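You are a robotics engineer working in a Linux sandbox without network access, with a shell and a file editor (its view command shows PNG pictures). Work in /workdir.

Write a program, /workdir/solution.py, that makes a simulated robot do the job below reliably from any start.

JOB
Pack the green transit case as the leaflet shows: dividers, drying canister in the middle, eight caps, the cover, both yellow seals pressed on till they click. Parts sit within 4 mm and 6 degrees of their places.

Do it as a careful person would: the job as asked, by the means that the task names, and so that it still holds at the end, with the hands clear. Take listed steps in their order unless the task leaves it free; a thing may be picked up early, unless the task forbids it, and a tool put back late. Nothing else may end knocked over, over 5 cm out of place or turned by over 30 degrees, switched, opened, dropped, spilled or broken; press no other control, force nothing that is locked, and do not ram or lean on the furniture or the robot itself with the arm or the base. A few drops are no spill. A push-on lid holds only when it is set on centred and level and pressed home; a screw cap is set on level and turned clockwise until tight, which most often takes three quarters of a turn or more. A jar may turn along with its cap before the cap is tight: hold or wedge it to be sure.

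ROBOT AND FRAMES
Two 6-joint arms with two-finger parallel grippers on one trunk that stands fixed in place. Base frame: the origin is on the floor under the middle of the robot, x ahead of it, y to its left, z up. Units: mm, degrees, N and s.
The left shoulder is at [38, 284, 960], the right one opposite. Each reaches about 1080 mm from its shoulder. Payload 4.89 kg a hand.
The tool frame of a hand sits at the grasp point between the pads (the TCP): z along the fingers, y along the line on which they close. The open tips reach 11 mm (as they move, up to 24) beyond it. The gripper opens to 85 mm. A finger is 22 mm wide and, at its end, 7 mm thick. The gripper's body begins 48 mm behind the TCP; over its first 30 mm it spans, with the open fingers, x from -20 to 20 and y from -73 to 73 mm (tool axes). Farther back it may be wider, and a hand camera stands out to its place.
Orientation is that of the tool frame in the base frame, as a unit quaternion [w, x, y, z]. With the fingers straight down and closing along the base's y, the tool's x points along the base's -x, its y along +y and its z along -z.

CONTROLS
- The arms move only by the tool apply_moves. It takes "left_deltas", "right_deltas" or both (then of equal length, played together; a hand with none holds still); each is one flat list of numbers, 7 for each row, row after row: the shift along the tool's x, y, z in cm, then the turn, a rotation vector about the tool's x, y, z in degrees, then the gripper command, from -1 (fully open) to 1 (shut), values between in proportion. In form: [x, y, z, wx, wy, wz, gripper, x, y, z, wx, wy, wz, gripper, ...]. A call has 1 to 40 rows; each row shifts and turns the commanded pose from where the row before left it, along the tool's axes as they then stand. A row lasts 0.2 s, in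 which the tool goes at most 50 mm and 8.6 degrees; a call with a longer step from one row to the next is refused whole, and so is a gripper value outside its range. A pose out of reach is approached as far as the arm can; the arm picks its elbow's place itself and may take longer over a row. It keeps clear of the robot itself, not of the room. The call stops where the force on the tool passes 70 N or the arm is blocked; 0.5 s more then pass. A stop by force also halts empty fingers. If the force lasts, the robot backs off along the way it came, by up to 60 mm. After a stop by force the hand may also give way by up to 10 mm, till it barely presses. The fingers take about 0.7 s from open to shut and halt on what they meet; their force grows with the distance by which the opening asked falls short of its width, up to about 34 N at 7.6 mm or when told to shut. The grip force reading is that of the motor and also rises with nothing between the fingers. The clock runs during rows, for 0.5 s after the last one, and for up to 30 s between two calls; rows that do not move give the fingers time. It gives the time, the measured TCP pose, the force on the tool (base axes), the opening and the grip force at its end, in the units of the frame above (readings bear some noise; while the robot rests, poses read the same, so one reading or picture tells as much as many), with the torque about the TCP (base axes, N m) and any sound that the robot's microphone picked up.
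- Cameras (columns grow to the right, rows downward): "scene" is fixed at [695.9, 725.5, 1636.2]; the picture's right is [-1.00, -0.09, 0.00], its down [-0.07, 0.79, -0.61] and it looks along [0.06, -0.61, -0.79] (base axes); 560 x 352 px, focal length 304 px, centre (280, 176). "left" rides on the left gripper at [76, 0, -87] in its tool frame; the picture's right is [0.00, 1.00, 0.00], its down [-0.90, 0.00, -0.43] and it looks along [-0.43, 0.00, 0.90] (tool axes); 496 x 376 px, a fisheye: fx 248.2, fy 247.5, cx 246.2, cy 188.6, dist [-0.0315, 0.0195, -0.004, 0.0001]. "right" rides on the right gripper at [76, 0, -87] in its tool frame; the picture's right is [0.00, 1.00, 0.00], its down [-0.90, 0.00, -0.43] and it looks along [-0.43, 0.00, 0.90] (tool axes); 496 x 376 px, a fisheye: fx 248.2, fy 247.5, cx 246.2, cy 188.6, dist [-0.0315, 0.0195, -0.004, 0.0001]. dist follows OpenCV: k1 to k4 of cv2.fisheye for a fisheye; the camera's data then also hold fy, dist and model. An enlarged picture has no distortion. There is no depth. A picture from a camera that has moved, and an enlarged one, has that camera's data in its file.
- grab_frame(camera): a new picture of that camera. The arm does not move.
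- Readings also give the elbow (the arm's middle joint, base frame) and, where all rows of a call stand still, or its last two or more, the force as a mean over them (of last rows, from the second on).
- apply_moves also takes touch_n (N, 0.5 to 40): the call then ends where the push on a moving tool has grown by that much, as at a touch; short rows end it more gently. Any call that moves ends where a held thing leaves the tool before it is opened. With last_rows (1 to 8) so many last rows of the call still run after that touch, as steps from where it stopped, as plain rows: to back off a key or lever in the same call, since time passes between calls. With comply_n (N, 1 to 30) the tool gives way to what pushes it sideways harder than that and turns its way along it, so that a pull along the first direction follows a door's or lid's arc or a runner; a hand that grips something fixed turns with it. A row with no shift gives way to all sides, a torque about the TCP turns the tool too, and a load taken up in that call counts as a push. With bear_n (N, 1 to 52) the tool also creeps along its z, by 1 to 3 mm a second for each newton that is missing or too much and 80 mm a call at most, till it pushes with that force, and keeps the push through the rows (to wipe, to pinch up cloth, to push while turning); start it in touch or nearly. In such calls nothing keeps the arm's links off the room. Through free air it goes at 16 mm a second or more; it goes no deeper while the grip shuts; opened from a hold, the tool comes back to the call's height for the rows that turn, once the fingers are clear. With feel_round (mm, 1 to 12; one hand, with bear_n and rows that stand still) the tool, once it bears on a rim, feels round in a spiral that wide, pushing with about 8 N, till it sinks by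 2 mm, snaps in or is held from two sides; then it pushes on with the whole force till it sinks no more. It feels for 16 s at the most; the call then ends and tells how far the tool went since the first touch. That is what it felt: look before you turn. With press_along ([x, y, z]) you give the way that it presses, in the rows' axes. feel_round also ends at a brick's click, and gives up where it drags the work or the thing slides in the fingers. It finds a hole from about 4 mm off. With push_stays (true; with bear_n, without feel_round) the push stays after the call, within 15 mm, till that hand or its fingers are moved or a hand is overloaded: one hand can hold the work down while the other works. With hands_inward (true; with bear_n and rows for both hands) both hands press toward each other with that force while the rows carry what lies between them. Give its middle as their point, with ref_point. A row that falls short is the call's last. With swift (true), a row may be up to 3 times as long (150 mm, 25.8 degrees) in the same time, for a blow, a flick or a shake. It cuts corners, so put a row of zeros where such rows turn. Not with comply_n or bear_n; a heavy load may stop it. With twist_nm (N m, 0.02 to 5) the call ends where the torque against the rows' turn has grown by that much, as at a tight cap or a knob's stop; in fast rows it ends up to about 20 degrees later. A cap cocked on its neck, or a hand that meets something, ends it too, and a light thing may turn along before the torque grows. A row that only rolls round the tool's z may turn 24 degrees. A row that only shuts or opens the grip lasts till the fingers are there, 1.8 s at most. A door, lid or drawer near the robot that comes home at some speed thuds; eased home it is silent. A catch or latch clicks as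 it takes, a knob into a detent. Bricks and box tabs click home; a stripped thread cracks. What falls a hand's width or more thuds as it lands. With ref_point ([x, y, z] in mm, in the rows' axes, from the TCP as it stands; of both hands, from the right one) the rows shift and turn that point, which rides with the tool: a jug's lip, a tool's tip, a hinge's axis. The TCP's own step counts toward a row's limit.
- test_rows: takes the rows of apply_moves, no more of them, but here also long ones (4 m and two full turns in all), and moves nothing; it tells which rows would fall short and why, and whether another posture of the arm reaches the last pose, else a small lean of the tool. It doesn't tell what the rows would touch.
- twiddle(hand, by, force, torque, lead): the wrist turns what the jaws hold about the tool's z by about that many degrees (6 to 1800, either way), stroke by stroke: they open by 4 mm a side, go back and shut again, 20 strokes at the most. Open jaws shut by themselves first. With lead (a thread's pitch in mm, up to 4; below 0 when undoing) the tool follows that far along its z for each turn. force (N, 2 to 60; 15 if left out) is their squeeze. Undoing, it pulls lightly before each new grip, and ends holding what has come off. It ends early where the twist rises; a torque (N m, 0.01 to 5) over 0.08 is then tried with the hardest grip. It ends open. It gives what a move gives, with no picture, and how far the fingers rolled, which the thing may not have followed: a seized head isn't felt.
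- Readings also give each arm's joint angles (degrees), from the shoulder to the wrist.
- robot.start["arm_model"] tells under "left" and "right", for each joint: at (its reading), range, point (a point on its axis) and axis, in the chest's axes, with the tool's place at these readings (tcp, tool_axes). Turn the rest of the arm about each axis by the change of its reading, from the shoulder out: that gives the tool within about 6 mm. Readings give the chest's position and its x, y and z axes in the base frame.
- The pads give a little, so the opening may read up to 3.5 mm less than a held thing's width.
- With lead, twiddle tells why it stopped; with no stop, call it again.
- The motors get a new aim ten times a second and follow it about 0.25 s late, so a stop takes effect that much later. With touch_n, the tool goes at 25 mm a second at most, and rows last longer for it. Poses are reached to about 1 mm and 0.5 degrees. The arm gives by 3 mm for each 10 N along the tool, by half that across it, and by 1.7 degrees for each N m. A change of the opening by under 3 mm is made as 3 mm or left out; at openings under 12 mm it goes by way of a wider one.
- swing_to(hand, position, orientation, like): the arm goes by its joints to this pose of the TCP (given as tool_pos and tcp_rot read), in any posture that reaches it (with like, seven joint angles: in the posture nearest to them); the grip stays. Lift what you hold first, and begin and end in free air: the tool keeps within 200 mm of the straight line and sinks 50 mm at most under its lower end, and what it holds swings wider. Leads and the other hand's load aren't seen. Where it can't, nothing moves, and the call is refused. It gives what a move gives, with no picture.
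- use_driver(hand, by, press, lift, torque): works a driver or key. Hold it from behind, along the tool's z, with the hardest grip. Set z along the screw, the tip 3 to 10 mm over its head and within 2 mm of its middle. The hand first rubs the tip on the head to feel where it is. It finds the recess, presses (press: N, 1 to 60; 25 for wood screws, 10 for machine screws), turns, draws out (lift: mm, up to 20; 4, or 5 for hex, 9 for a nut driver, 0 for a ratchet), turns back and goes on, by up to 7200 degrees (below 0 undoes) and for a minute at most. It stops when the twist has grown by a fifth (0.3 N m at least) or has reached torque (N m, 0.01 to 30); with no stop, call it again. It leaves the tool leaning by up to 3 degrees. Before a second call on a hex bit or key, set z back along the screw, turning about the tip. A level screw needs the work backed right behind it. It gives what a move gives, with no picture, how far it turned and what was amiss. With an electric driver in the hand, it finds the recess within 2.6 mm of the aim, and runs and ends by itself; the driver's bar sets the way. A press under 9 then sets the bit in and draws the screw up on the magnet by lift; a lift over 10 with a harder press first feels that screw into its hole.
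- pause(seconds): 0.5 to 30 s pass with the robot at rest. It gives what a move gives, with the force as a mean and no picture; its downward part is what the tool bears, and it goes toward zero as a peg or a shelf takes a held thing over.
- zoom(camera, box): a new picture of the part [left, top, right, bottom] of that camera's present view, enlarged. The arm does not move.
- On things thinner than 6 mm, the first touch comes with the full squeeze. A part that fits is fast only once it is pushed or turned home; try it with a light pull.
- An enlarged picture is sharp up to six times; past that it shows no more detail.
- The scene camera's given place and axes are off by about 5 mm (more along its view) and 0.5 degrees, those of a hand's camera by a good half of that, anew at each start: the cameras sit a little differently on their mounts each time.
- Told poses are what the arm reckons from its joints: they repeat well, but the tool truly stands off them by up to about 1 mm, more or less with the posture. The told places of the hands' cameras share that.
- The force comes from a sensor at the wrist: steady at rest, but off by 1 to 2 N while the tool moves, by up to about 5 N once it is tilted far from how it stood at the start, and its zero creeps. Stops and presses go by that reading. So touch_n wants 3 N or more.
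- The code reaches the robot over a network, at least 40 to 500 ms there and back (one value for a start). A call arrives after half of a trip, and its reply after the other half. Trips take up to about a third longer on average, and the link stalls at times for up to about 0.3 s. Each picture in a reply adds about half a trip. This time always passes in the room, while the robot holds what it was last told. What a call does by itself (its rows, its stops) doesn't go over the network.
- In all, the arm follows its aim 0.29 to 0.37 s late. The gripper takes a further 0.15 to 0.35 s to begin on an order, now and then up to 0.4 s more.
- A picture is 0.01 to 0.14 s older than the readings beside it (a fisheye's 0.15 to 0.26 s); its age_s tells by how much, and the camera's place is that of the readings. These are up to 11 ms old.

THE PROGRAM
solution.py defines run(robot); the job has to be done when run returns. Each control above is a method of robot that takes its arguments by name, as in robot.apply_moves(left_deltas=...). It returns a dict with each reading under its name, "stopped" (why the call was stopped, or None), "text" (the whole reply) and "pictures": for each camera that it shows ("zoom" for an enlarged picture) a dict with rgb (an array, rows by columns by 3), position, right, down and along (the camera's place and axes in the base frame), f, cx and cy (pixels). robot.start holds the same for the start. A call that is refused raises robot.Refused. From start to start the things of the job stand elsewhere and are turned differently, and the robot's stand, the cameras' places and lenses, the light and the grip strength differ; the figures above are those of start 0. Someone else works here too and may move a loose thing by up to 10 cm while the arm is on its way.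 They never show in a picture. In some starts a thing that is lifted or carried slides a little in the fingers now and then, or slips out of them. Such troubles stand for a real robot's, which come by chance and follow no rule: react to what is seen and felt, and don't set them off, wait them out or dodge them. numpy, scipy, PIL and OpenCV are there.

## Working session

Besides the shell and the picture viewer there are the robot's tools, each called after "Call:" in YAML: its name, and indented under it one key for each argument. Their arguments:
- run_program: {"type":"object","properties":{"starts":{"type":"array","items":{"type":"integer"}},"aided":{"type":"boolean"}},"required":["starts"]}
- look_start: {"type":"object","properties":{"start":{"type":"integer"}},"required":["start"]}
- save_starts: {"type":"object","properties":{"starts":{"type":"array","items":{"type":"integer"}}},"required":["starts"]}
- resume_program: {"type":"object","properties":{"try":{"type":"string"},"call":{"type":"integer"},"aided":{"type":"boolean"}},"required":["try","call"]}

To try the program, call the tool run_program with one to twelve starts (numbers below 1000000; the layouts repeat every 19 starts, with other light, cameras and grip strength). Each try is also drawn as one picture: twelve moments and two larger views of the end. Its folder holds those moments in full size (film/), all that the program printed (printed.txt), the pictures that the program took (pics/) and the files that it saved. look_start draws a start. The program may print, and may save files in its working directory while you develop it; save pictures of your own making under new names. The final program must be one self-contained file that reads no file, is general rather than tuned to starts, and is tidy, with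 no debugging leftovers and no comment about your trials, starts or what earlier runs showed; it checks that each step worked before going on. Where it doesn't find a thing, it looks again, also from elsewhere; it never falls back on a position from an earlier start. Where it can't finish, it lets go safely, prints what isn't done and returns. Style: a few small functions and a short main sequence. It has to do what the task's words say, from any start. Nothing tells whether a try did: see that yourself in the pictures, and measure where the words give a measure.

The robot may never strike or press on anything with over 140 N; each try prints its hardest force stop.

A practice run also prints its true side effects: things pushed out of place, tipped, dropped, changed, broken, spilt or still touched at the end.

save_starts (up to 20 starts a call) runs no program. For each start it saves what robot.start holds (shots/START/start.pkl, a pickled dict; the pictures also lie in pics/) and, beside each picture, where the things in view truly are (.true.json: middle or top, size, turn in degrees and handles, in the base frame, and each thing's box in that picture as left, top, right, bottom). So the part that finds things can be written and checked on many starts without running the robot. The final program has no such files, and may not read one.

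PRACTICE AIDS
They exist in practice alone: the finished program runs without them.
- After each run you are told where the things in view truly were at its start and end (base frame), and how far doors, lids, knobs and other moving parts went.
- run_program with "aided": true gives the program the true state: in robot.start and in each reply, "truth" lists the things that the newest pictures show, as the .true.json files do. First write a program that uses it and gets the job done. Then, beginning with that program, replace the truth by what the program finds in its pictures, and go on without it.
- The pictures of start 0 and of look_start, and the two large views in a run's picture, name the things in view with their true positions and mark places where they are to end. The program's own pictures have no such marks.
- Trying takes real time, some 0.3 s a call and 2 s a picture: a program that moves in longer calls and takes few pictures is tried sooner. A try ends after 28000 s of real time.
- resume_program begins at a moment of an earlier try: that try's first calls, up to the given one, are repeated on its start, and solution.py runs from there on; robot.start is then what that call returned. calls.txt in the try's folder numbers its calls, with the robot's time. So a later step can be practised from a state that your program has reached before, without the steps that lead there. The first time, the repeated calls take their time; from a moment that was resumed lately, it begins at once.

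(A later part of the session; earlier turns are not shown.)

```bash
cd /workdir/dev; wc -l p1.py p2.py p3.py wrap.py lib.py; cat p1.py
```

```text
  471 p1.py
  195 p2.py
  268 p3.py
   81 wrap.py
   36 lib.py
 1051 total
"""Pack the transit case: dividers, drying canister, eight caps, cover and two seals."""
from collections import namedtuple
from contextlib import suppress
from functools import lru_cache
from itertools import product

import cv2
import numpy as np
from scipy.spatial import ConvexHull
from scipy.spatial.transform import Rotation

BENCH = 740.0                               # height of the bench top
CARRY = BENCH + 125                         # hand and load stay above this on their way
AREA = (560, 1100, -640, 540)               # part of the bench that is searched: x from, to, y from, to
UP = np.array([0.0, 0.0, 1.0])
EYE = np.array([76.0, 0.0, -87.0])          # the hand camera in the tool frame
SIGHT = np.array([-0.2, 0.0, 0.98])         # the middle of what it sees past the fingers
TIP = 24.0                                  # how far the nearly shut fingers reach beyond the tool frame


class Trouble(Exception):
    """A step did not work out as planned."""


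# ---------------------------------------------------------------- geometry

def unit(v):
    return v / np.linalg.norm(v, axis=-1, keepdims=True)


def pose(position=(0, 0, 0), turn=(0, 0, 0)):
    """A 4 x 4 pose (or a list of them) from a position and a rotation vector in degrees."""
    matrix = np.zeros((*np.broadcast(position, turn).shape[:-1], 4, 4)) + np.eye(4)
    matrix[..., :3, :3] = Rotation.from_rotvec(turn, degrees=True).as_matrix()
    matrix[..., :3, 3] = position
    return matrix


def raised(place, height):
    return pose(height * UP) @ place


def moved(place, points):
    return points @ place[:3, :3].T + place[:3, 3]


def apart(a, b):
    return np.linalg.norm(a[:3, 3] - b[:3, 3])


def box(x, y, z):
    return np.array(list(product(x, y, z)), float)


def lathe(*profile):
    """Corners of a round body from (radius, height) pairs."""
    a = np.radians(np.arange(0, 360, 10))
    return np.vstack([np.column_stack([r * np.cos(a), r * np.sin(a), np.full(a.size, z)]) for r, z in profile])


class Solid:
    """A convex piece of one colour."""

    def __init__(self, colour, *corners):
        self.colour, self.corners = colour, np.vstack(corners)
        self.hull = ConvexHull(self.corners)
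        self.faces = np.unique(self.hull.equations.round(4), axis=0)

    def distance(self, points):
        return (points @ self.faces[:, :3].T + self.faces[:, 3]).max(-1)

    def entry(self, eye, points):
        """Where the rays from the eye enter the solid: 1 is at the point, inf is a miss."""
        slope = (points - eye) @ self.faces[:, :3].T
        t = -(self.faces[:, :3] @ eye + self.faces[:, 3] + 0.15) / np.where(slope == 0, 1e-9, slope)
        first, last = np.where(slope < 0, t, 0).max(1), np.where(slope >= 0, t, np.inf).min(1)
        return np.where(first < last, first, np.inf)

    def surface(self, count):
        """Points spread over the surface, with their normals."""
        random = np.random.default_rng(0)
        a, b, c = self.corners[self.hull.simplices].transpose(1, 0, 2)
        area = np.linalg.norm(np.cross(b - a, c - a), axis=1)
        i = np.searchsorted(np.cumsum(area) / area.sum(), (np.arange(count) + 0.5) / count)
        w = random.dirichlet([1, 1, 1], count)
        return w[:, :1] * a[i] + w[:, 1:2] * b[i] + w[:, 2:] * c[i], self.hull.equations[i, :3]

    def edges(self, count):
        """Points spread along the edges, each with a normal between those of the two faces."""
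        random = np.random.default_rng(0)
        face, side = np.indices(self.hull.neighbors.shape).reshape(2, -1)
        n, m = self.hull.equations[face, :3], self.hull.equations[self.hull.neighbors[face, side], :3]
        a, b = (self.corners[self.hull.simplices[face, (side + k) % 3]] for k in (1, 2))
        weight = np.linalg.norm(b - a, axis=1) * np.linalg.norm(n - m, axis=1)
        i = np.searchsorted(np.cumsum(weight) / weight.sum(), (np.arange(count) + 0.5) / count)
        s, t = random.random((2, count, 1))
        return a[i] * s + b[i] * (1 - s), unit(n[i] * t + m[i] * (1 - t))


def fingers(width):
    """Pads, links and palm of the gripper in the tool frame."""
    y, z = width / 2, np.interp(width, [20, 42, 65, 85], [TIP, 22.1, 18, 11])
    pad = [box((-11, 11), (y, y + 7), (z,)), box((-11, 11), (y, y + 13), (z - 38,))]
    link = [box((-14, 14), (y, y + 27), (z - 36,)), box((-20, 20), (min(y, 12), min(y + 52, 73)), (-52, -78))]
    both = [Solid("black", *(c * [1, side, 1] for c in piece)) for piece in (pad, link) for side in (1, -1)]
    return both + [Solid("black", box((-20, 20), (-40, 40), (-48, -78)))]


@lru_cache
def hand_points(width):
    """Points all over the hand, its camera and the wrist, in the tool frame."""
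    camera = Solid("black", moved(pose(EYE, (0, -25, 0)), box((-24, 24), (-24, 24), (-30, 3))))
    wrist = Solid("black", lathe((40, -72), (66, -105), (66, -290)))
    return np.vstack([p for s in [*fingers(width), camera, wrist] for p in (s.edges(70)[0], s.surface(40)[0])])


# ---------------------------------------------------------------- the parts

Hold = namedtuple("Hold", "tool width cost")     # the tool's pose in the frame of the part


class Kind:
    """Shape of a part, standing on its origin, and how it is gripped.

    turns: the turns about its upright axis that leave it the same.
    mouth: how far above its seat the part first meets the case.
    holes: points on it, with their normals, that tell its top from its bottom.
    """

    def __init__(self, name, solids, turns, holds=(), mouth=None, bulk=None, holes=()):
        self.name, self.solids, self.turns, self.holds, self.mouth = name, solids, turns, holds, mouth
        self.bulk, self.holes = bulk or solids, holes
        self.round = len(turns) > 2
        self.corners = np.vstack([s.corners for s in solids])
        self.middle = (self.corners.min(0) + self.corners.max(0)) / 2
        self.colour = max(solids, key=lambda s: s.hull.volume).colour
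        self.skin = {colour: self.spread([s for s in solids if s.colour == colour], Solid.surface, 90, 1)
                     for colour in dict.fromkeys(s.colour for s in solids)}
        self.halo = self.spread(solids, Solid.edges, 400, 6)

    def spread(self, solids, sampler, count, gap):
        """Points with normals on those solids that lie clear of the rest of the part."""
        total = sum(s.hull.area for s in solids)
        points, normals = map(np.vstack, zip(*(sampler(s, int(count * s.hull.area / total) + 8) for s in solids)))
        keep = np.min([s.distance(points + gap * normals) for s in self.solids], axis=0) > 0.6 * gap
        order = np.random.default_rng(0).permutation(np.flatnonzero(keep))
        return (points + (gap - 1) * normals)[order], normals[order]


def pinch(width, point, tilt, cost, beyond=0):
    """A hold with the fingertips at (or beyond) the point, the hand tilted about the line on which it closes."""
    return Hold(pose(point, (0, 180 - tilt, 0)) @ pose((beyond - TIP) * UP), width, cost)


def from_above(width, depth, most=42):
    """Holds in which the fingertips reach down to that height."""
    tilts = np.array([0, 8, -8, 15, -15, 22, -22, 29, -29, 35, -35, 42, -42, -50, -58])
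    return [pinch(width, (11 * np.cos(a) * t / 60, 0, depth + 11 * abs(np.sin(a))), t, abs(t) / 8)
            for t, a in zip(tilts, np.radians(tilts)) if t <= most]


def divider(name, colour, slotted, plain):
    """A divider whose slotted and plain edges are at these heights."""
    inward = np.sign(plain - slotted)
    shape = box((-65.5, 65.5), (-1.5, 1.5), (plain, slotted + 2.5 * inward)), box((-63.5, 63.5), (-1.5, 1.5), (slotted,))
    holes = [(p, p * [0, 1, 0]) for p in box((-22.5, 22.5), (-0.1, 0.1), slotted + inward * np.array([6, 11, 16]))]
    return Kind(name, [Solid(colour, *shape)], HALF_TURNS, from_above(3, 24), 48, holes=holes)


HALF_TURNS, ANY_TURN = (0, 180), range(0, 360, 15)
WAIST = [pinch(36, 28 * UP, tilt, 8, 9) for tilt in (90, -90, 65, -65, 115, -115)]
LUGS = [Solid("green", box((69 * s, 104.5 * s), (-13.9, 13.9), (49.9, 53.8))) for s in (1, -1)]
WALLS = [Solid("green", moved(pose(turn=a * UP), box((66.5, 70.5), (-70.5, 70.5), (0, 54)))) for a in (0, 90, 180, 270)]
PINS = [Solid("white", lathe((3, 52), (3, 71)) + [93 * s, 0, 0]) for s in (1, -1)]
CASE = Kind("case", [Solid("green", box((-69.9, 69.9), (-69.9, 69.9), (1.5, 53.8))), *LUGS], HALF_TURNS,
            bulk=WALLS + LUGS + PINS)
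COVER = Kind("cover", [Solid("green", box((-70.1, 70.1), (-70.1, 70.1), (0, 36.1))),
                       Solid("black", box((-34.6, 34.6), (-7.8, 7.8), (36.1, 58.8))),
                       *(Solid("green", box((69 * s, 104.7 * s), (-14.1, 14.1), (0, 2.6))) for s in (1, -1))],
             HALF_TURNS, from_above(16, 40, 22), 17)
CLOSED = Kind("closed case", [Solid("green", box((-70, 70), (-70, 70), (1.5, 90.1))),
                              Solid("black", box((-34.6, 34.6), (-7.8, 7.8), (90.1, 112.8))),
                              *(Solid("green", box((69 * s, 104.6 * s), (-14, 14), (49.9, 56.6))) for s in (1, -1))],
              HALF_TURNS)
BROWN, WHITE = divider("brown divider", "orange", 46, 0), divider("white divider", "white", 0, 46)
CANISTER = Kind("canister", [Solid("white", lathe((18, 0), (18, 15))), Solid("orange", lathe((18, 15), (18, 37))),
                             Solid("white", lathe((18, 37), (18, 52))), Solid("orange", lathe((18, 52), (18, 57.5))),
                             Solid("orange", lathe((8.6, 57.5), (8.6, 74), (7.6, 75.5)))],
                ANY_TURN, from_above(17.5, 60) + WAIST, 48)
CAP = Kind("cap", [Solid("green", lathe((17.3, 0), (18, 0.7), (18, 35))), Solid("white", lathe((18.3, 35), (18.3, 42.5))),
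                   Solid("green", lathe((18, 42.5), (18, 48), (17.1, 53.5), (13.9, 59), (10, 61.8))),
                   Solid("white", lathe((7.1, 61.8), (7.1, 76.5), (6.2, 77.5)))],
           ANY_TURN, from_above(14.5, 63.5) + WAIST, 48)
SEAL = Kind("seal", [Solid("yellow", lathe((8.2, 0), (8.2, 16), (6.3, 18)))], ANY_TURN,
            from_above(16.5, 4) + [pinch(16.5, 9 * UP, tilt, 8, -1) for tilt in (45, -45, 135, -135)]
            + [pinch(16.5, 9 * UP, tilt, 9, 5) for tilt in (90, -90)], 13, holes=[(0 * UP, -UP)])
SLOTS = [(kind, pose((0, y, 4))) for kind, y in ((BROWN, -67.5), (BROWN, -22.5), (WHITE, 22.5), (WHITE, 67.5))]
RACK = Kind("rack", [Solid("white", box((-50, 50), (-84.5, 84.5), (0, 12)))], HALF_TURNS)
FULL_RACK = Kind("rack", RACK.solids + [Solid(kind.colour, moved(slot, kind.corners)) for kind, slot in SLOTS], (0,))

# The leaflet's steps: which part goes where, in the frame of the case (x runs along its lugs).
LEAFLET = ([(BROWN, pose((0, y, 6))) for y in (22.5, -22.5)]
           + [(WHITE, pose((x, 0, 6), 90 * UP)) for x in (22.5, -22.5)]
           + [(CANISTER, pose((0, 0, 6)))]
           + [(CAP, pose((x, y, 6))) for x, y in product((45, 0, -45), repeat=2) if x or y]
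           + [(COVER, pose((0, 0, 54)))]
           + [(SEAL, pose((x, 0, 58))) for x in (93, -93)])


class Thing:
    def __init__(self, kind, place):
        self.kind, self.place = kind, place

    def distance(self, points, filled=False):
        local = moved(np.linalg.inv(self.place), points)
        return np.min([s.distance(local) for s in (self.kind.solids if filled else self.kind.bulk)], axis=0)

    def middle(self):
        return moved(self.place, self.kind.middle)

    def corners(self):
        return moved(self.place, self.kind.corners)


# ---------------------------------------------------------------- seeing

# Shades of each colour against that of the bench: log(red / green), log(blue / green), brightness.
PALETTE = {"bench": [(0, 0, 1.0), (0, 0, 0.55)],
           "green": [(0.1, -0.42, 0.7), (0.08, -0.55, 0.33), (0.07, -0.3, 0.3), (0.12, -0.35, 0.52), (0.02, -0.2, 0.24)],
           "white": [(0.19, -0.18, 1.35), (0.19, -0.18, 0.8)],
           "black": [(0.18, -0.13, 0.33), (0.18, -0.13, 0.15)],
           "orange": [(0.62, -0.72, 1.1), (0.8, -0.75, 0.55), (0.95, -0.9, 0.3), (0.45, -0.5, 1.0), (0.48, -0.55, 0.5)],
           "yellow": [(0.35, -1.05, 1.4), (0.35, -1.3, 0.9), (0.33, -1.25, 0.45), (0.3, -0.8, 0.6)]}


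def colour_maps(rgb):
    """For each colour of the palette, how likely each pixel is to have it."""
    red, green, blue = np.log(rgb).transpose(2, 0, 1)
    cost = np.array([np.min([((red - green - r) / 0.06) ** 2 + ((blue - green - b) / 0.08) ** 2
                             + ((green - np.log(g)) / 0.25) ** 2 for r, b, g in shades], axis=0)
                     for shades in PALETTE.values()], np.float32)
    chance = np.exp(-0.5 * (cost - cost.min(0)))
    return dict(zip(PALETTE, chance / chance.sum(0)))


def sample(image, pixels):
    flat = pixels.reshape(-1, 2).astype(np.float32)
    grid = np.resize(flat, (len(flat) // 2000 + 1, 2000, 2))
    values = cv2.remap(image, grid, None, cv2.INTER_LINEAR).reshape(-1, *image.shape[2:])
    return values[:len(flat)].reshape(pixels.shape[:-1] + image.shape[2:])


class View:
    """A picture of a hand camera, with its colours sorted and the hand itself masked out."""

    def __init__(self, picture, arm):
        self.lens, self.arm = picture, arm
        axes = np.column_stack([picture[k] for k in ("right", "down", "along")])
        self.told = pose(picture["position"], Rotation.from_matrix(axes).as_rotvec(degrees=True))
        rgb = picture["rgb"].astype(np.float32) + 4
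        self.clear = np.zeros(rgb.shape[:2], np.uint8)
        cv2.circle(self.clear, (int(picture["cx"]), int(picture["cy"])), 246, 1, -1)
        self.clear[:4] = self.clear[:, :4] = self.clear[:, -4:] = 0
        self.clear = self.without(fingers(arm.width), arm.tool)
        ground = self.pixels(box(range(*AREA[:2], 8), range(*AREA[2:], 8), (BENCH,)))
        shades = sample(rgb, ground)[sample(self.clear, ground) > 0]
        blue = np.log(shades[:, 2] / shades[:, 0])
        self.rgb = rgb / np.median(shades[blue > np.percentile(blue, 85) - 0.12], axis=0)
        self.colours = colour_maps(self.rgb)

    def camera(self):
        return self.told @ self.arm.mount

    def pixels(self, points, camera=None):
        camera = self.camera() if camera is None else camera
        x, y, z = np.moveaxis((points - camera[:3, 3]) @ camera[:3, :3], -1, 0)
        radius = np.hypot(x, y) + 1e-9
        angle = np.arctan2(radius, z)
        scale = angle * np.polyval([*self.lens["dist"][::-1], 1], np.minimum(angle, 1.3) ** 2) / radius
        return np.stack([self.lens["f"] * scale * x + self.lens["cx"] - 0.5,
                         self.lens["fy"] * scale * y + self.lens["cy"] - 0.5], axis=-1)

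    def shows(self, colour, points):
        return sample(self.clear * self.colours[colour], self.pixels(points))

    def without(self, solids, place, margin=4):
        """The mask of usable pixels, less those that these solids cover."""
        covered = np.zeros_like(self.clear)
        for solid in solids:
            pixels = self.pixels(moved(place, solid.corners))
            cv2.fillConvexPoly(covered, cv2.convexHull(pixels.round().astype(np.int32)), 1)
        return self.clear * (1 - cv2.dilate(covered, np.ones((2 * margin + 1,) * 2, np.uint8)))


def share(views, colours, points):
    """In what share of the pictures each point shows one of the colours."""
    seen = sum(sample(v.clear, v.pixels(points)) for v in views)
    return sum(v.shows(c, points) for v in views for c in colours) / np.maximum(seen, 1)


def likeness(kind, places, views, care=1.0):
    """How well the part explains the pictures at each of the places (0 to 1)."""
    if len(places) > 4000:
        return np.concatenate([likeness(kind, half, views, care) for half in np.array_split(places, 2)])
    groups = [(*pair, colour, False) for colour, pair in kind.skin.items()] + [(*kind.halo, kind.colour, True)]
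    turns, shifts = places[:, :3, :3].swapaxes(1, 2), places[:, None, :3, 3]
    score = np.ones(len(places))
    for points, normals, colour, outside in groups:
        some = slice(0, int(len(points) * care) + 8)
        points, normals = points[some] @ turns + shifts, normals[some] @ turns
        hits, seen = 0, 4.0 * care
        for view in views:
            facing = (normals @ unit(view.camera()[:3, 3] - shifts[:, 0] - kind.middle @ turns)[..., None])[..., 0]
            pixels = view.pixels(points)
            weight = sample(view.clear, pixels) * (abs(facing) < 0.15 if outside else np.maximum(facing, 0))
            match = sample(view.colours[colour], pixels)
            hits, seen = hits + (weight * (1 - match if outside else match)).sum(1), seen + weight.sum(1)
        score *= hits / seen
    return score ** (1 / len(groups))


def outline(kind, place, view, clear, reach):
    """Points on the part's visible edges: each with the pixel where the picture has that edge, the edge's
    normal there and whether it was found."""
    camera = np.linalg.inv(place) @ view.camera()
    rows = [np.zeros((0, 8))]
    for solid in kind.solids:
        local = moved(np.linalg.inv(camera), solid.corners)
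        if local[:, 2].min() < 5:
            continue
        ring = solid.corners[ConvexHull(local[:, :2] / local[:, 2:]).vertices]
        ring = np.vstack([ring, ring[:1]])
        run = np.r_[0, np.cumsum(np.linalg.norm(np.diff(view.pixels(ring, camera), axis=0), axis=1))]
        at = np.arange(0, run[-1], 2.0)
        points = np.array([[np.interp(at + d, run, c, period=run[-1]) for c in ring.T] for d in (-1.5, 0, 1.5)])
        before, pixels, after = view.pixels(points.transpose(0, 2, 1), camera)
        points = points[1].T
        entries = np.array([s.entry(camera[:3, 3], points) if s is not solid else at + 1e9 for s in kind.solids])
        behind = np.array([s.colour == solid.colour and s is not solid for s in kind.solids])[entries.argmin(0)]
        keep = (entries.min(0) > 1) & ~behind & (sample(clear, pixels) > 0)
        keep &= np.linalg.norm(before + after - 2 * pixels, axis=1) < 0.6
        normals = unit(after - before) @ [[0, -1], [1, 0]]
        rows.append(np.column_stack([points[keep], *find_edge(view, solid.colour, pixels[keep], normals[keep], reach)]))
    return np.vstack(rows)


def find_edge(view, colour, pixels, normals, reach):
    """Search along each normal for the step at which the colour ends."""
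    s = np.arange(-reach - 2, reach + 2.1, 0.5)
    line = pixels[:, None] + s[:, None] * normals[:, None]
    rgb, own = sample(view.rgb, line), sample(view.colours[colour], line)
    step = np.linalg.norm(rgb[:, 2:] - rgb[:, :-2], axis=2)
    left, middle, right = step[:, 2:-4], step[:, 3:-3], step[:, 4:-2]
    ends = own[:, :-8] * (1 - own[:, 8:])
    score = (middle >= np.maximum(left, right)) * (ends > 0.3) * ends * np.sqrt(middle) / (1 + (s[4:-4] / reach) ** 2)
    best = np.arange(len(pixels)), score.argmax(1)
    offset = (s[4:-4] + 0.25 * (right - left) / (2 * middle - left - right + 1e-9).clip(1e-9))[best]
    return pixels + offset.clip(-reach, reach)[:, None] * normals, normals, score[best] > 0.08


def fit(kind, place, views, slack, reaches=(8, 4, 2, 2), pivot=None, hiders=(), calibrate=None):
    """Lay the part's edges onto those in the pictures. Gives its place and the share of edges that agree.

    slack: how far it may shift (mm) and turn (degrees) along the axes of the pivot.
    calibrate: an arm whose camera mount is worked out along with the place.
    """
    pivot = place if pivot is None else pivot
    slack = np.r_[slack, [3, 3, 3, 0.35, 0.35, 0.35] if calibrate else np.zeros(6)]
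    scales = np.diag(slack)[slack > 0]
    masks = [np.min([v.clear, *(v.without(t.kind.solids, t.place) for t in hiders)], axis=0) for v in views]
    zooms = [150 / np.clip(Thing(kind, place).distance(v.camera()[:3, 3]), 50, 150) for v in views]

    def solution(u):
        change = u @ scales
        return pivot @ pose(change[:3], change[3:6]) @ np.linalg.inv(pivot) @ place, pose(change[6:9], change[9:])

    def misfit(u):
        where, mount = solution(u)
        cameras = [v.told @ mount if calibrate else v.camera() for v in views]
        return np.concatenate([((v.pixels(moved(where, e[:, :3]), c) - e[:, 3:5]) * e[:, 5:7]).sum(1) / zoom
                               for v, c, e, zoom in zip(views, cameras, edges, zooms)])

    u = np.zeros(len(scales))
    for reach in reaches:
        edges = [outline(kind, solution(u)[0], v, mask, round(reach * zoom)) for v, mask, zoom in zip(views, masks, zooms)]
        total = sum(map(len, edges))
        edges = [e[e[:, 7] > 0] for e in edges]
        for _ in range(4):
            r = misfit(u)
            jacobian = np.array([(misfit(u + 1e-3 * d) - r) / 1e-3 for d in np.eye(len(u))])
            weighted = jacobian / (1 + (4 * r / reach) ** 2)
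            u = u - np.linalg.solve(weighted @ jacobian.T + np.eye(len(u)), weighted @ r + u)
        if calibrate:
            calibrate.mount = solution(u)[1]
    return solution(u)[0], (abs(misfit(u)) < 1.2).sum() / (total + 5)


def best_apart(kind, places, scores, most):
    """The best of the places, leaving out those that lie close to a better one."""
    best = []
    for place in places[np.argsort(-scores)[:(scores > 0.3).sum()]]:
        if len(best) < most and all(np.linalg.norm(moved(place, kind.middle) - moved(p, kind.middle)) > 20 for p in best):
            best.append(place)
    return best


def standing(kind, views, known, most):
    """The likeliest places at which the part stands on the bench or in the tray, away from the known things."""
    step = 4 if kind.round else 8
    grid = box(range(*AREA[:2], step), range(*AREA[2:], step), (BENCH,))
    grid = grid[share(views, kind.skin if kind.round else list(PALETTE)[1:], grid + kind.middle) > 0.5]
    for thing in known:
        grid = grid[thing.distance(grid + 10 * UP, filled=True) > 4]
    rests = [pose(z * UP) for z in (0, 6)] if kind.round else [pose(turn=a * UP) for a in range(0, 180, 6)]
    places = np.vstack([pose(grid) @ rest for rest in rests[:1 if kind is SEAL else None]])
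    places = places[np.argsort(-likeness(kind, places, views, 0.15))[:1500]]
    return best_apart(kind, places, likeness(kind, places, views), most)


def best_fits(kind, places, views, count=1):
    """Fit the standing part at each of the places and keep those that agree with the pictures, the best first."""
    fits = [fit(kind, place, views, [5, 5, 0, 0, 0, 4], (8, 5, 3, 2)) for place in places]
    found = []
    for place, quality in sorted(fits, key=lambda f: -f[1]):
        if quality > 0.3 and all(apart(place, t.place) > kind.corners[:, 1].max() * 1.8 for t in found):
            found.append(Thing(kind, place))
    return found[:count]


def find(kind, views, known, count=1):
    return best_fits(kind, standing(kind, views, known, 2 * count + 2), views, count)


def climb(kind, places, views, spreads):
    """Shift and turn each place at random, by less and less, keeping what explains the pictures better."""
    random, pivot = np.random.default_rng(0), pose(kind.middle)
    for spread in spreads:
        shifts, turns = random.normal(size=(2, 30, 3)) * np.linspace(0, spread, 30)[:, None]
        trials = places[:, None] @ pivot @ pose(shifts, 2 * turns) @ np.linalg.inv(pivot)
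        trials[..., 2, 3] += np.maximum(BENCH - trials[..., 2, 3] - (trials[..., 2, :3] @ kind.corners.T).min(-1), 0)
        scores = likeness(kind, trials.reshape(-1, 4, 4), views, 0.4).reshape(len(places), -1)
        places = trials[np.arange(len(places)), scores.argmax(1)]
    return places, scores.max(1)


def fallen(kind, views, earlier, known, most):
    """The likeliest places of a part that may lie in any way, where its colour has turned up since the earlier pictures."""
    spots = box(range(*AREA[:2], 6), range(*AREA[2:], 6), BENCH + np.arange(3, 100, 12))
    spots = spots[share(views, [kind.colour], spots) > 0.6]
    spots = spots[share(earlier, [kind.colour], spots) < 0.4]
    for thing in known:
        spots = spots[thing.distance(spots) > 4]
    if not len(spots):
        return []
    random, count = np.random.default_rng(0), 40000
    rolls = np.where(random.random(count) < 0.5, random.choice([0, 90, 180], count), random.uniform(0, 180, count))
    angles = np.column_stack([rolls, random.normal(0, 8, count), random.uniform(0, 360, count)])
    places = (pose(random.choice(spots, count), Rotation.from_euler("xyz", angles, degrees=True).as_rotvec(degrees=True))
              @ pose(-random.choice(kind.skin[kind.colour][0], count)))
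    places = places[np.argsort(-likeness(kind, places, views, 0.15))[:100]]
    return best_apart(kind, *climb(kind, places, views, (12, 12, 8, 8, 5, 5, 3)), most)


def right_way_up(kind, place, views):
    """Of the place and its upside-down twin, the one in which the part's holes lie where the pictures have them."""
    def openness(place):
        holes = [(moved(place, point), place[:3, :3] @ unit(normal)) for point, normal in kind.holes]
        return sum(max(unit(v.camera()[:3, 3] - point) @ normal, 0) * sample(v.clear, v.pixels(point))
                   * (0.8 - v.shows(kind.colour, point)) for point, normal in holes for v in views)

    return max(place, place @ pose(2 * kind.middle, (180, 0, 0)), key=openness)
```

```bash
cd /workdir/dev; cat p2.py
```

```text
# ---------------------------------------------------------------- moving

class Arm:
    def __init__(self, robot, side):
        self.robot, self.side = robot, side
        self.inward = 1 if side == "right" else -1
        self.base = np.add(robot.start["chest position"], robot.start["arm_model"][side]["point"][0])
        self.mount = np.eye(4)              # where the camera truly sits, seen from its told place
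        self.opening = 85
        self.load = None                    # the part in the hand, placed in the tool frame
        self.hold = self.origin = None      # how it is held and where it was taken from
        self.clicks = 0
        self.read(robot.start)

    def read(self, reply):
        w, x, y, z = reply[self.side + "_tcp_rot"]
        self.tool = pose(reply[self.side + "_tool_pos"], Rotation.from_quat([x, y, z, w]).as_rotvec(degrees=True))
        self.width, self.reply = reply[self.side + "_width"], reply
        if self.load and self.width < self.hold.width / 2:
            kind, self.load = self.load.kind, None
            raise Trouble(f"the {kind.name} has slipped out of the hand")

    def held(self):
        return Thing(self.load.kind, self.tool @ self.load.place)

    def wrist(self, position, along):
        """The reach that is left at this pose, and the tool's x axis with the last joint at zero."""
        w = position - 242 * along - self.base
        pan = np.arctan2(w[1], w[0]) - self.inward * np.arcsin(134 / max(np.hypot(w[0], w[1]), 135))
        normal = np.array([-np.sin(pan), np.cos(pan), 0])
        link = unit(np.cross(along, normal))
        w = w - 100 * link
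        return 817 - np.linalg.norm(w - normal * (w @ normal)), -link

    def spare(self, tool):
        return self.wrist(tool[:3, 3], tool[:3, 2])[0]

    def roll(self, tool):
        zero = self.wrist(tool[:3, 3], tool[:3, 2])[1]
        return np.degrees(np.arctan2(np.cross(zero, tool[:3, 0]) @ tool[:3, 2], zero @ tool[:3, 0]))

    def pointing(self, position, along, roll):
        x = Rotation.from_rotvec(along * roll, degrees=True).apply(self.wrist(position, along)[1])
        tool = pose(position)
        tool[:3, :3] = np.column_stack([x, np.cross(along, x), along])
        return tool

    def viewing(self, point, distance, roll=0, tilt=0, swing=0):
        """A pose from which the camera sees the point, the hand tilted away from the shoulder."""
        heading = np.degrees(np.arctan2(*(point - self.base)[1::-1])) + swing
        along = (pose(turn=heading * UP) @ pose(turn=(0, 180 - tilt, 0)))[:3, 2]
        tool = pose(point)
        for _ in range(6):
            tool = self.pointing(point - tool[:3, :3] @ (EYE + distance * SIGHT), along, roll)
        return self.aloft(tool)

    def aloft(self, tool):
        """The pose, lifted clear of the things on the bench and drawn within reach."""
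        points = np.vstack([hand_points(self.opening), *([self.load.corners()] if self.load else [])])
        tool = raised(tool, max(CARRY - moved(tool, points)[:, 2].min(), 0))
        while self.spare(tool) < 6:
            tool = pose(3 * unit((self.base - tool[:3, 3]) * [1, 1, 0])) @ tool
        return tool

    def line(self, start, goal):
        """Poses that lead to the goal in steps that fit into a row, the last joint keeping within its range."""
        ends = np.array([np.r_[t[:3, 3], t[:3, 2], self.roll(t)] for t in (start, goal)])
        for count in range(int(apart(start, goal) / 45) + 1, 200):
            way = [self.pointing(p[:3], unit(p[3:6]), p[6]) for p in np.linspace(*ends, count + 1)]
            if np.linalg.norm(steps(way)[:, 3:], axis=1).max() < 8.4:
                return way[1:]

    def go(self, *goals, **options):
        """Move through the poses. Tells whether the arm got to the last one."""
        way = [self.tool]
        for goal in goals:
            way += self.line(way[-1], goal)
        way += way[-1:] * 2
        for first in range(0, len(way) - 1, 40):
            stretch = way[first:first + 41]
            if not self.play(steps(stretch), **options) or apart(self.tool, stretch[-1]) > 15:
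                return False
        return True

    def play(self, rows, **options):
        rows = np.column_stack([rows, np.full(len(rows), 1 - self.opening / 42.5)])
        try:
            self.read(self.robot.apply_moves(**{self.side + "_deltas": rows.ravel().tolist()}, **options))
        except self.robot.Refused as refusal:
            raise Trouble(f"a move was refused: {refusal}") from refusal
        self.clicks += "snap" in self.reply["text"]
        return not self.reply["stopped"]

    def grip(self, opening):
        self.opening = opening
        self.play(np.zeros((1, 6)))

    def travel(self, goal):
        """Go up, across and down to the goal."""
        start = self.aloft(self.tool)
        if not self.go(start, *map(self.aloft, self.line(start, goal)), goal):
            raise Trouble(f"the {self.side} arm was stopped on its way")

    def lower(self, goal, mouth=0):
        """Go down to the goal or to a touch, slowly at the mouth and at the end. Gives the height that is left."""
        heights = np.arange(mouth + 10, -2, -1.2)
        slow = (abs(heights - mouth) < 6) | (heights < 4) | (np.arange(len(heights)) % 3 == 0)
        self.go(*(raised(goal, h) for h in heights[slow]), touch_n=4)
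        return self.tool[2, 3] - goal[2, 3]

    def push(self, goal, force, **options):
        """Bear straight down with that force. Gives the height that is left above the goal."""
        self.play(np.zeros((15, 6)), bear_n=force, press_along=(-self.tool[2, :3]).tolist(), **options)
        return self.tool[2, 3] - goal[2, 3]

    def release(self):
        self.load = None
        self.grip(self.hold.width + 12)
        self.go(self.aloft(self.tool))

    def set_down(self, place):
        """Set the part in the hand down at that place on the bench."""
        goal = place @ np.linalg.inv(self.load.place)
        self.travel(self.aloft(goal))
        self.lower(raised(goal, -3), 10)
        self.release()

    def park(self):
        rest = self.pointing(np.array([500.0, -480 * self.inward, 1050]), -UP, 0)
        if apart(rest, self.tool) > 20:
            self.travel(rest)

    def look(self, *where, **how):
        """Take a picture, from a new viewing pose if one is given."""
        if where:
            self.opening = 0 if self.load else 85
            self.travel(self.viewing(*where, **how))
        return View(self.robot.grab_frame(camera=self.side)["pictures"][self.side], self)

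    def look_round(self, point):
        """Close pictures of the point from four sides."""
        views = [self.look(point, 240, roll, 22) for roll in (-100, -10, 80, 165)]
        self.park()
        return views


def steps(way):
    """Shifts (cm) and turns (degrees) from each pose to the next, in its own frame."""
    changes = np.linalg.inv(way[:-1]) @ way[1:]
    return np.hstack([changes[:, :3, 3] / 10, Rotation.from_matrix(changes[:, :3, :3]).as_rotvec(degrees=True)])


# ---------------------------------------------------------------- choosing a grasp

def awkwardness(arm, tool, opening, things, views=()):
    """How much speaks against this pose of the hand: infinite if it is out of reach or touches something."""
    if tool[2, 2] > -0.45:
        return np.inf
    spare, roll = min(arm.spare(tool), arm.spare(raised(tool, 70))), abs(arm.roll(tool))
    if spare < 8 or roll > 168:
        return np.inf
    points, margins = moved(tool, hand_points(opening)), 3 + 0.1 * (TIP - hand_points(opening)[:, 2])
    low = points[:, 2] < BENCH + 135
    points, margins = points[low], margins[low]
    room = np.min([(points[:, 2] - BENCH + 1.5) / margins, *(t.distance(points) / margins for t in things)], initial=2)
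    if room < 0.7:
        return np.inf
    free = np.max([np.zeros(len(points)), *(v.shows("bench", points) for v in views)], axis=0)
    doubt = ((1 - free) * (BENCH + 135 - points[:, 2])).sum() / 1000 if views else 0
    return max(40 - spare, 0) / 8 + roll / 150 + 5 * (2 - room) + doubt


def easiest(arm, thing, hold, gap, things, views=()):
    """Of the turns that leave the part the same, the one that suits the hand best: (cost, turned place)."""
    near = [t for t in things if apart(t.place, thing.place) < 260]
    places = [thing.place @ pose(turn=a * UP) for a in thing.kind.turns]
    return min(((awkwardness(arm, p @ hold.tool, hold.width + gap, near, views), p) for p in places), key=lambda c: c[0])


Plan = namedtuple("Plan", "cost arm hold source goal")


def plan(arms, thing, target, things, views):
    """The best way for one hand to take the part to the target, if there is one."""
    best = Plan(np.inf, None, None, None, None)
    for hold, arm in product(thing.kind.holds, arms):
        cost, source = easiest(arm, thing, hold, 22, things, views) if hold.cost < best.cost else (np.inf, None)
        if cost + hold.cost < best.cost:
            more, goal = easiest(arm, target, hold, 12, things)
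            crossing = max(arm.inward * source[1, 3], 0) / 150
            twist = abs(arm.roll(source @ hold.tool) - arm.roll(goal @ hold.tool)) * hold.cost / 375
            best = min(best, Plan(cost + more + crossing + twist + hold.cost, arm, hold, source, goal), key=lambda p: p.cost)
    return best if best.arm else None
```

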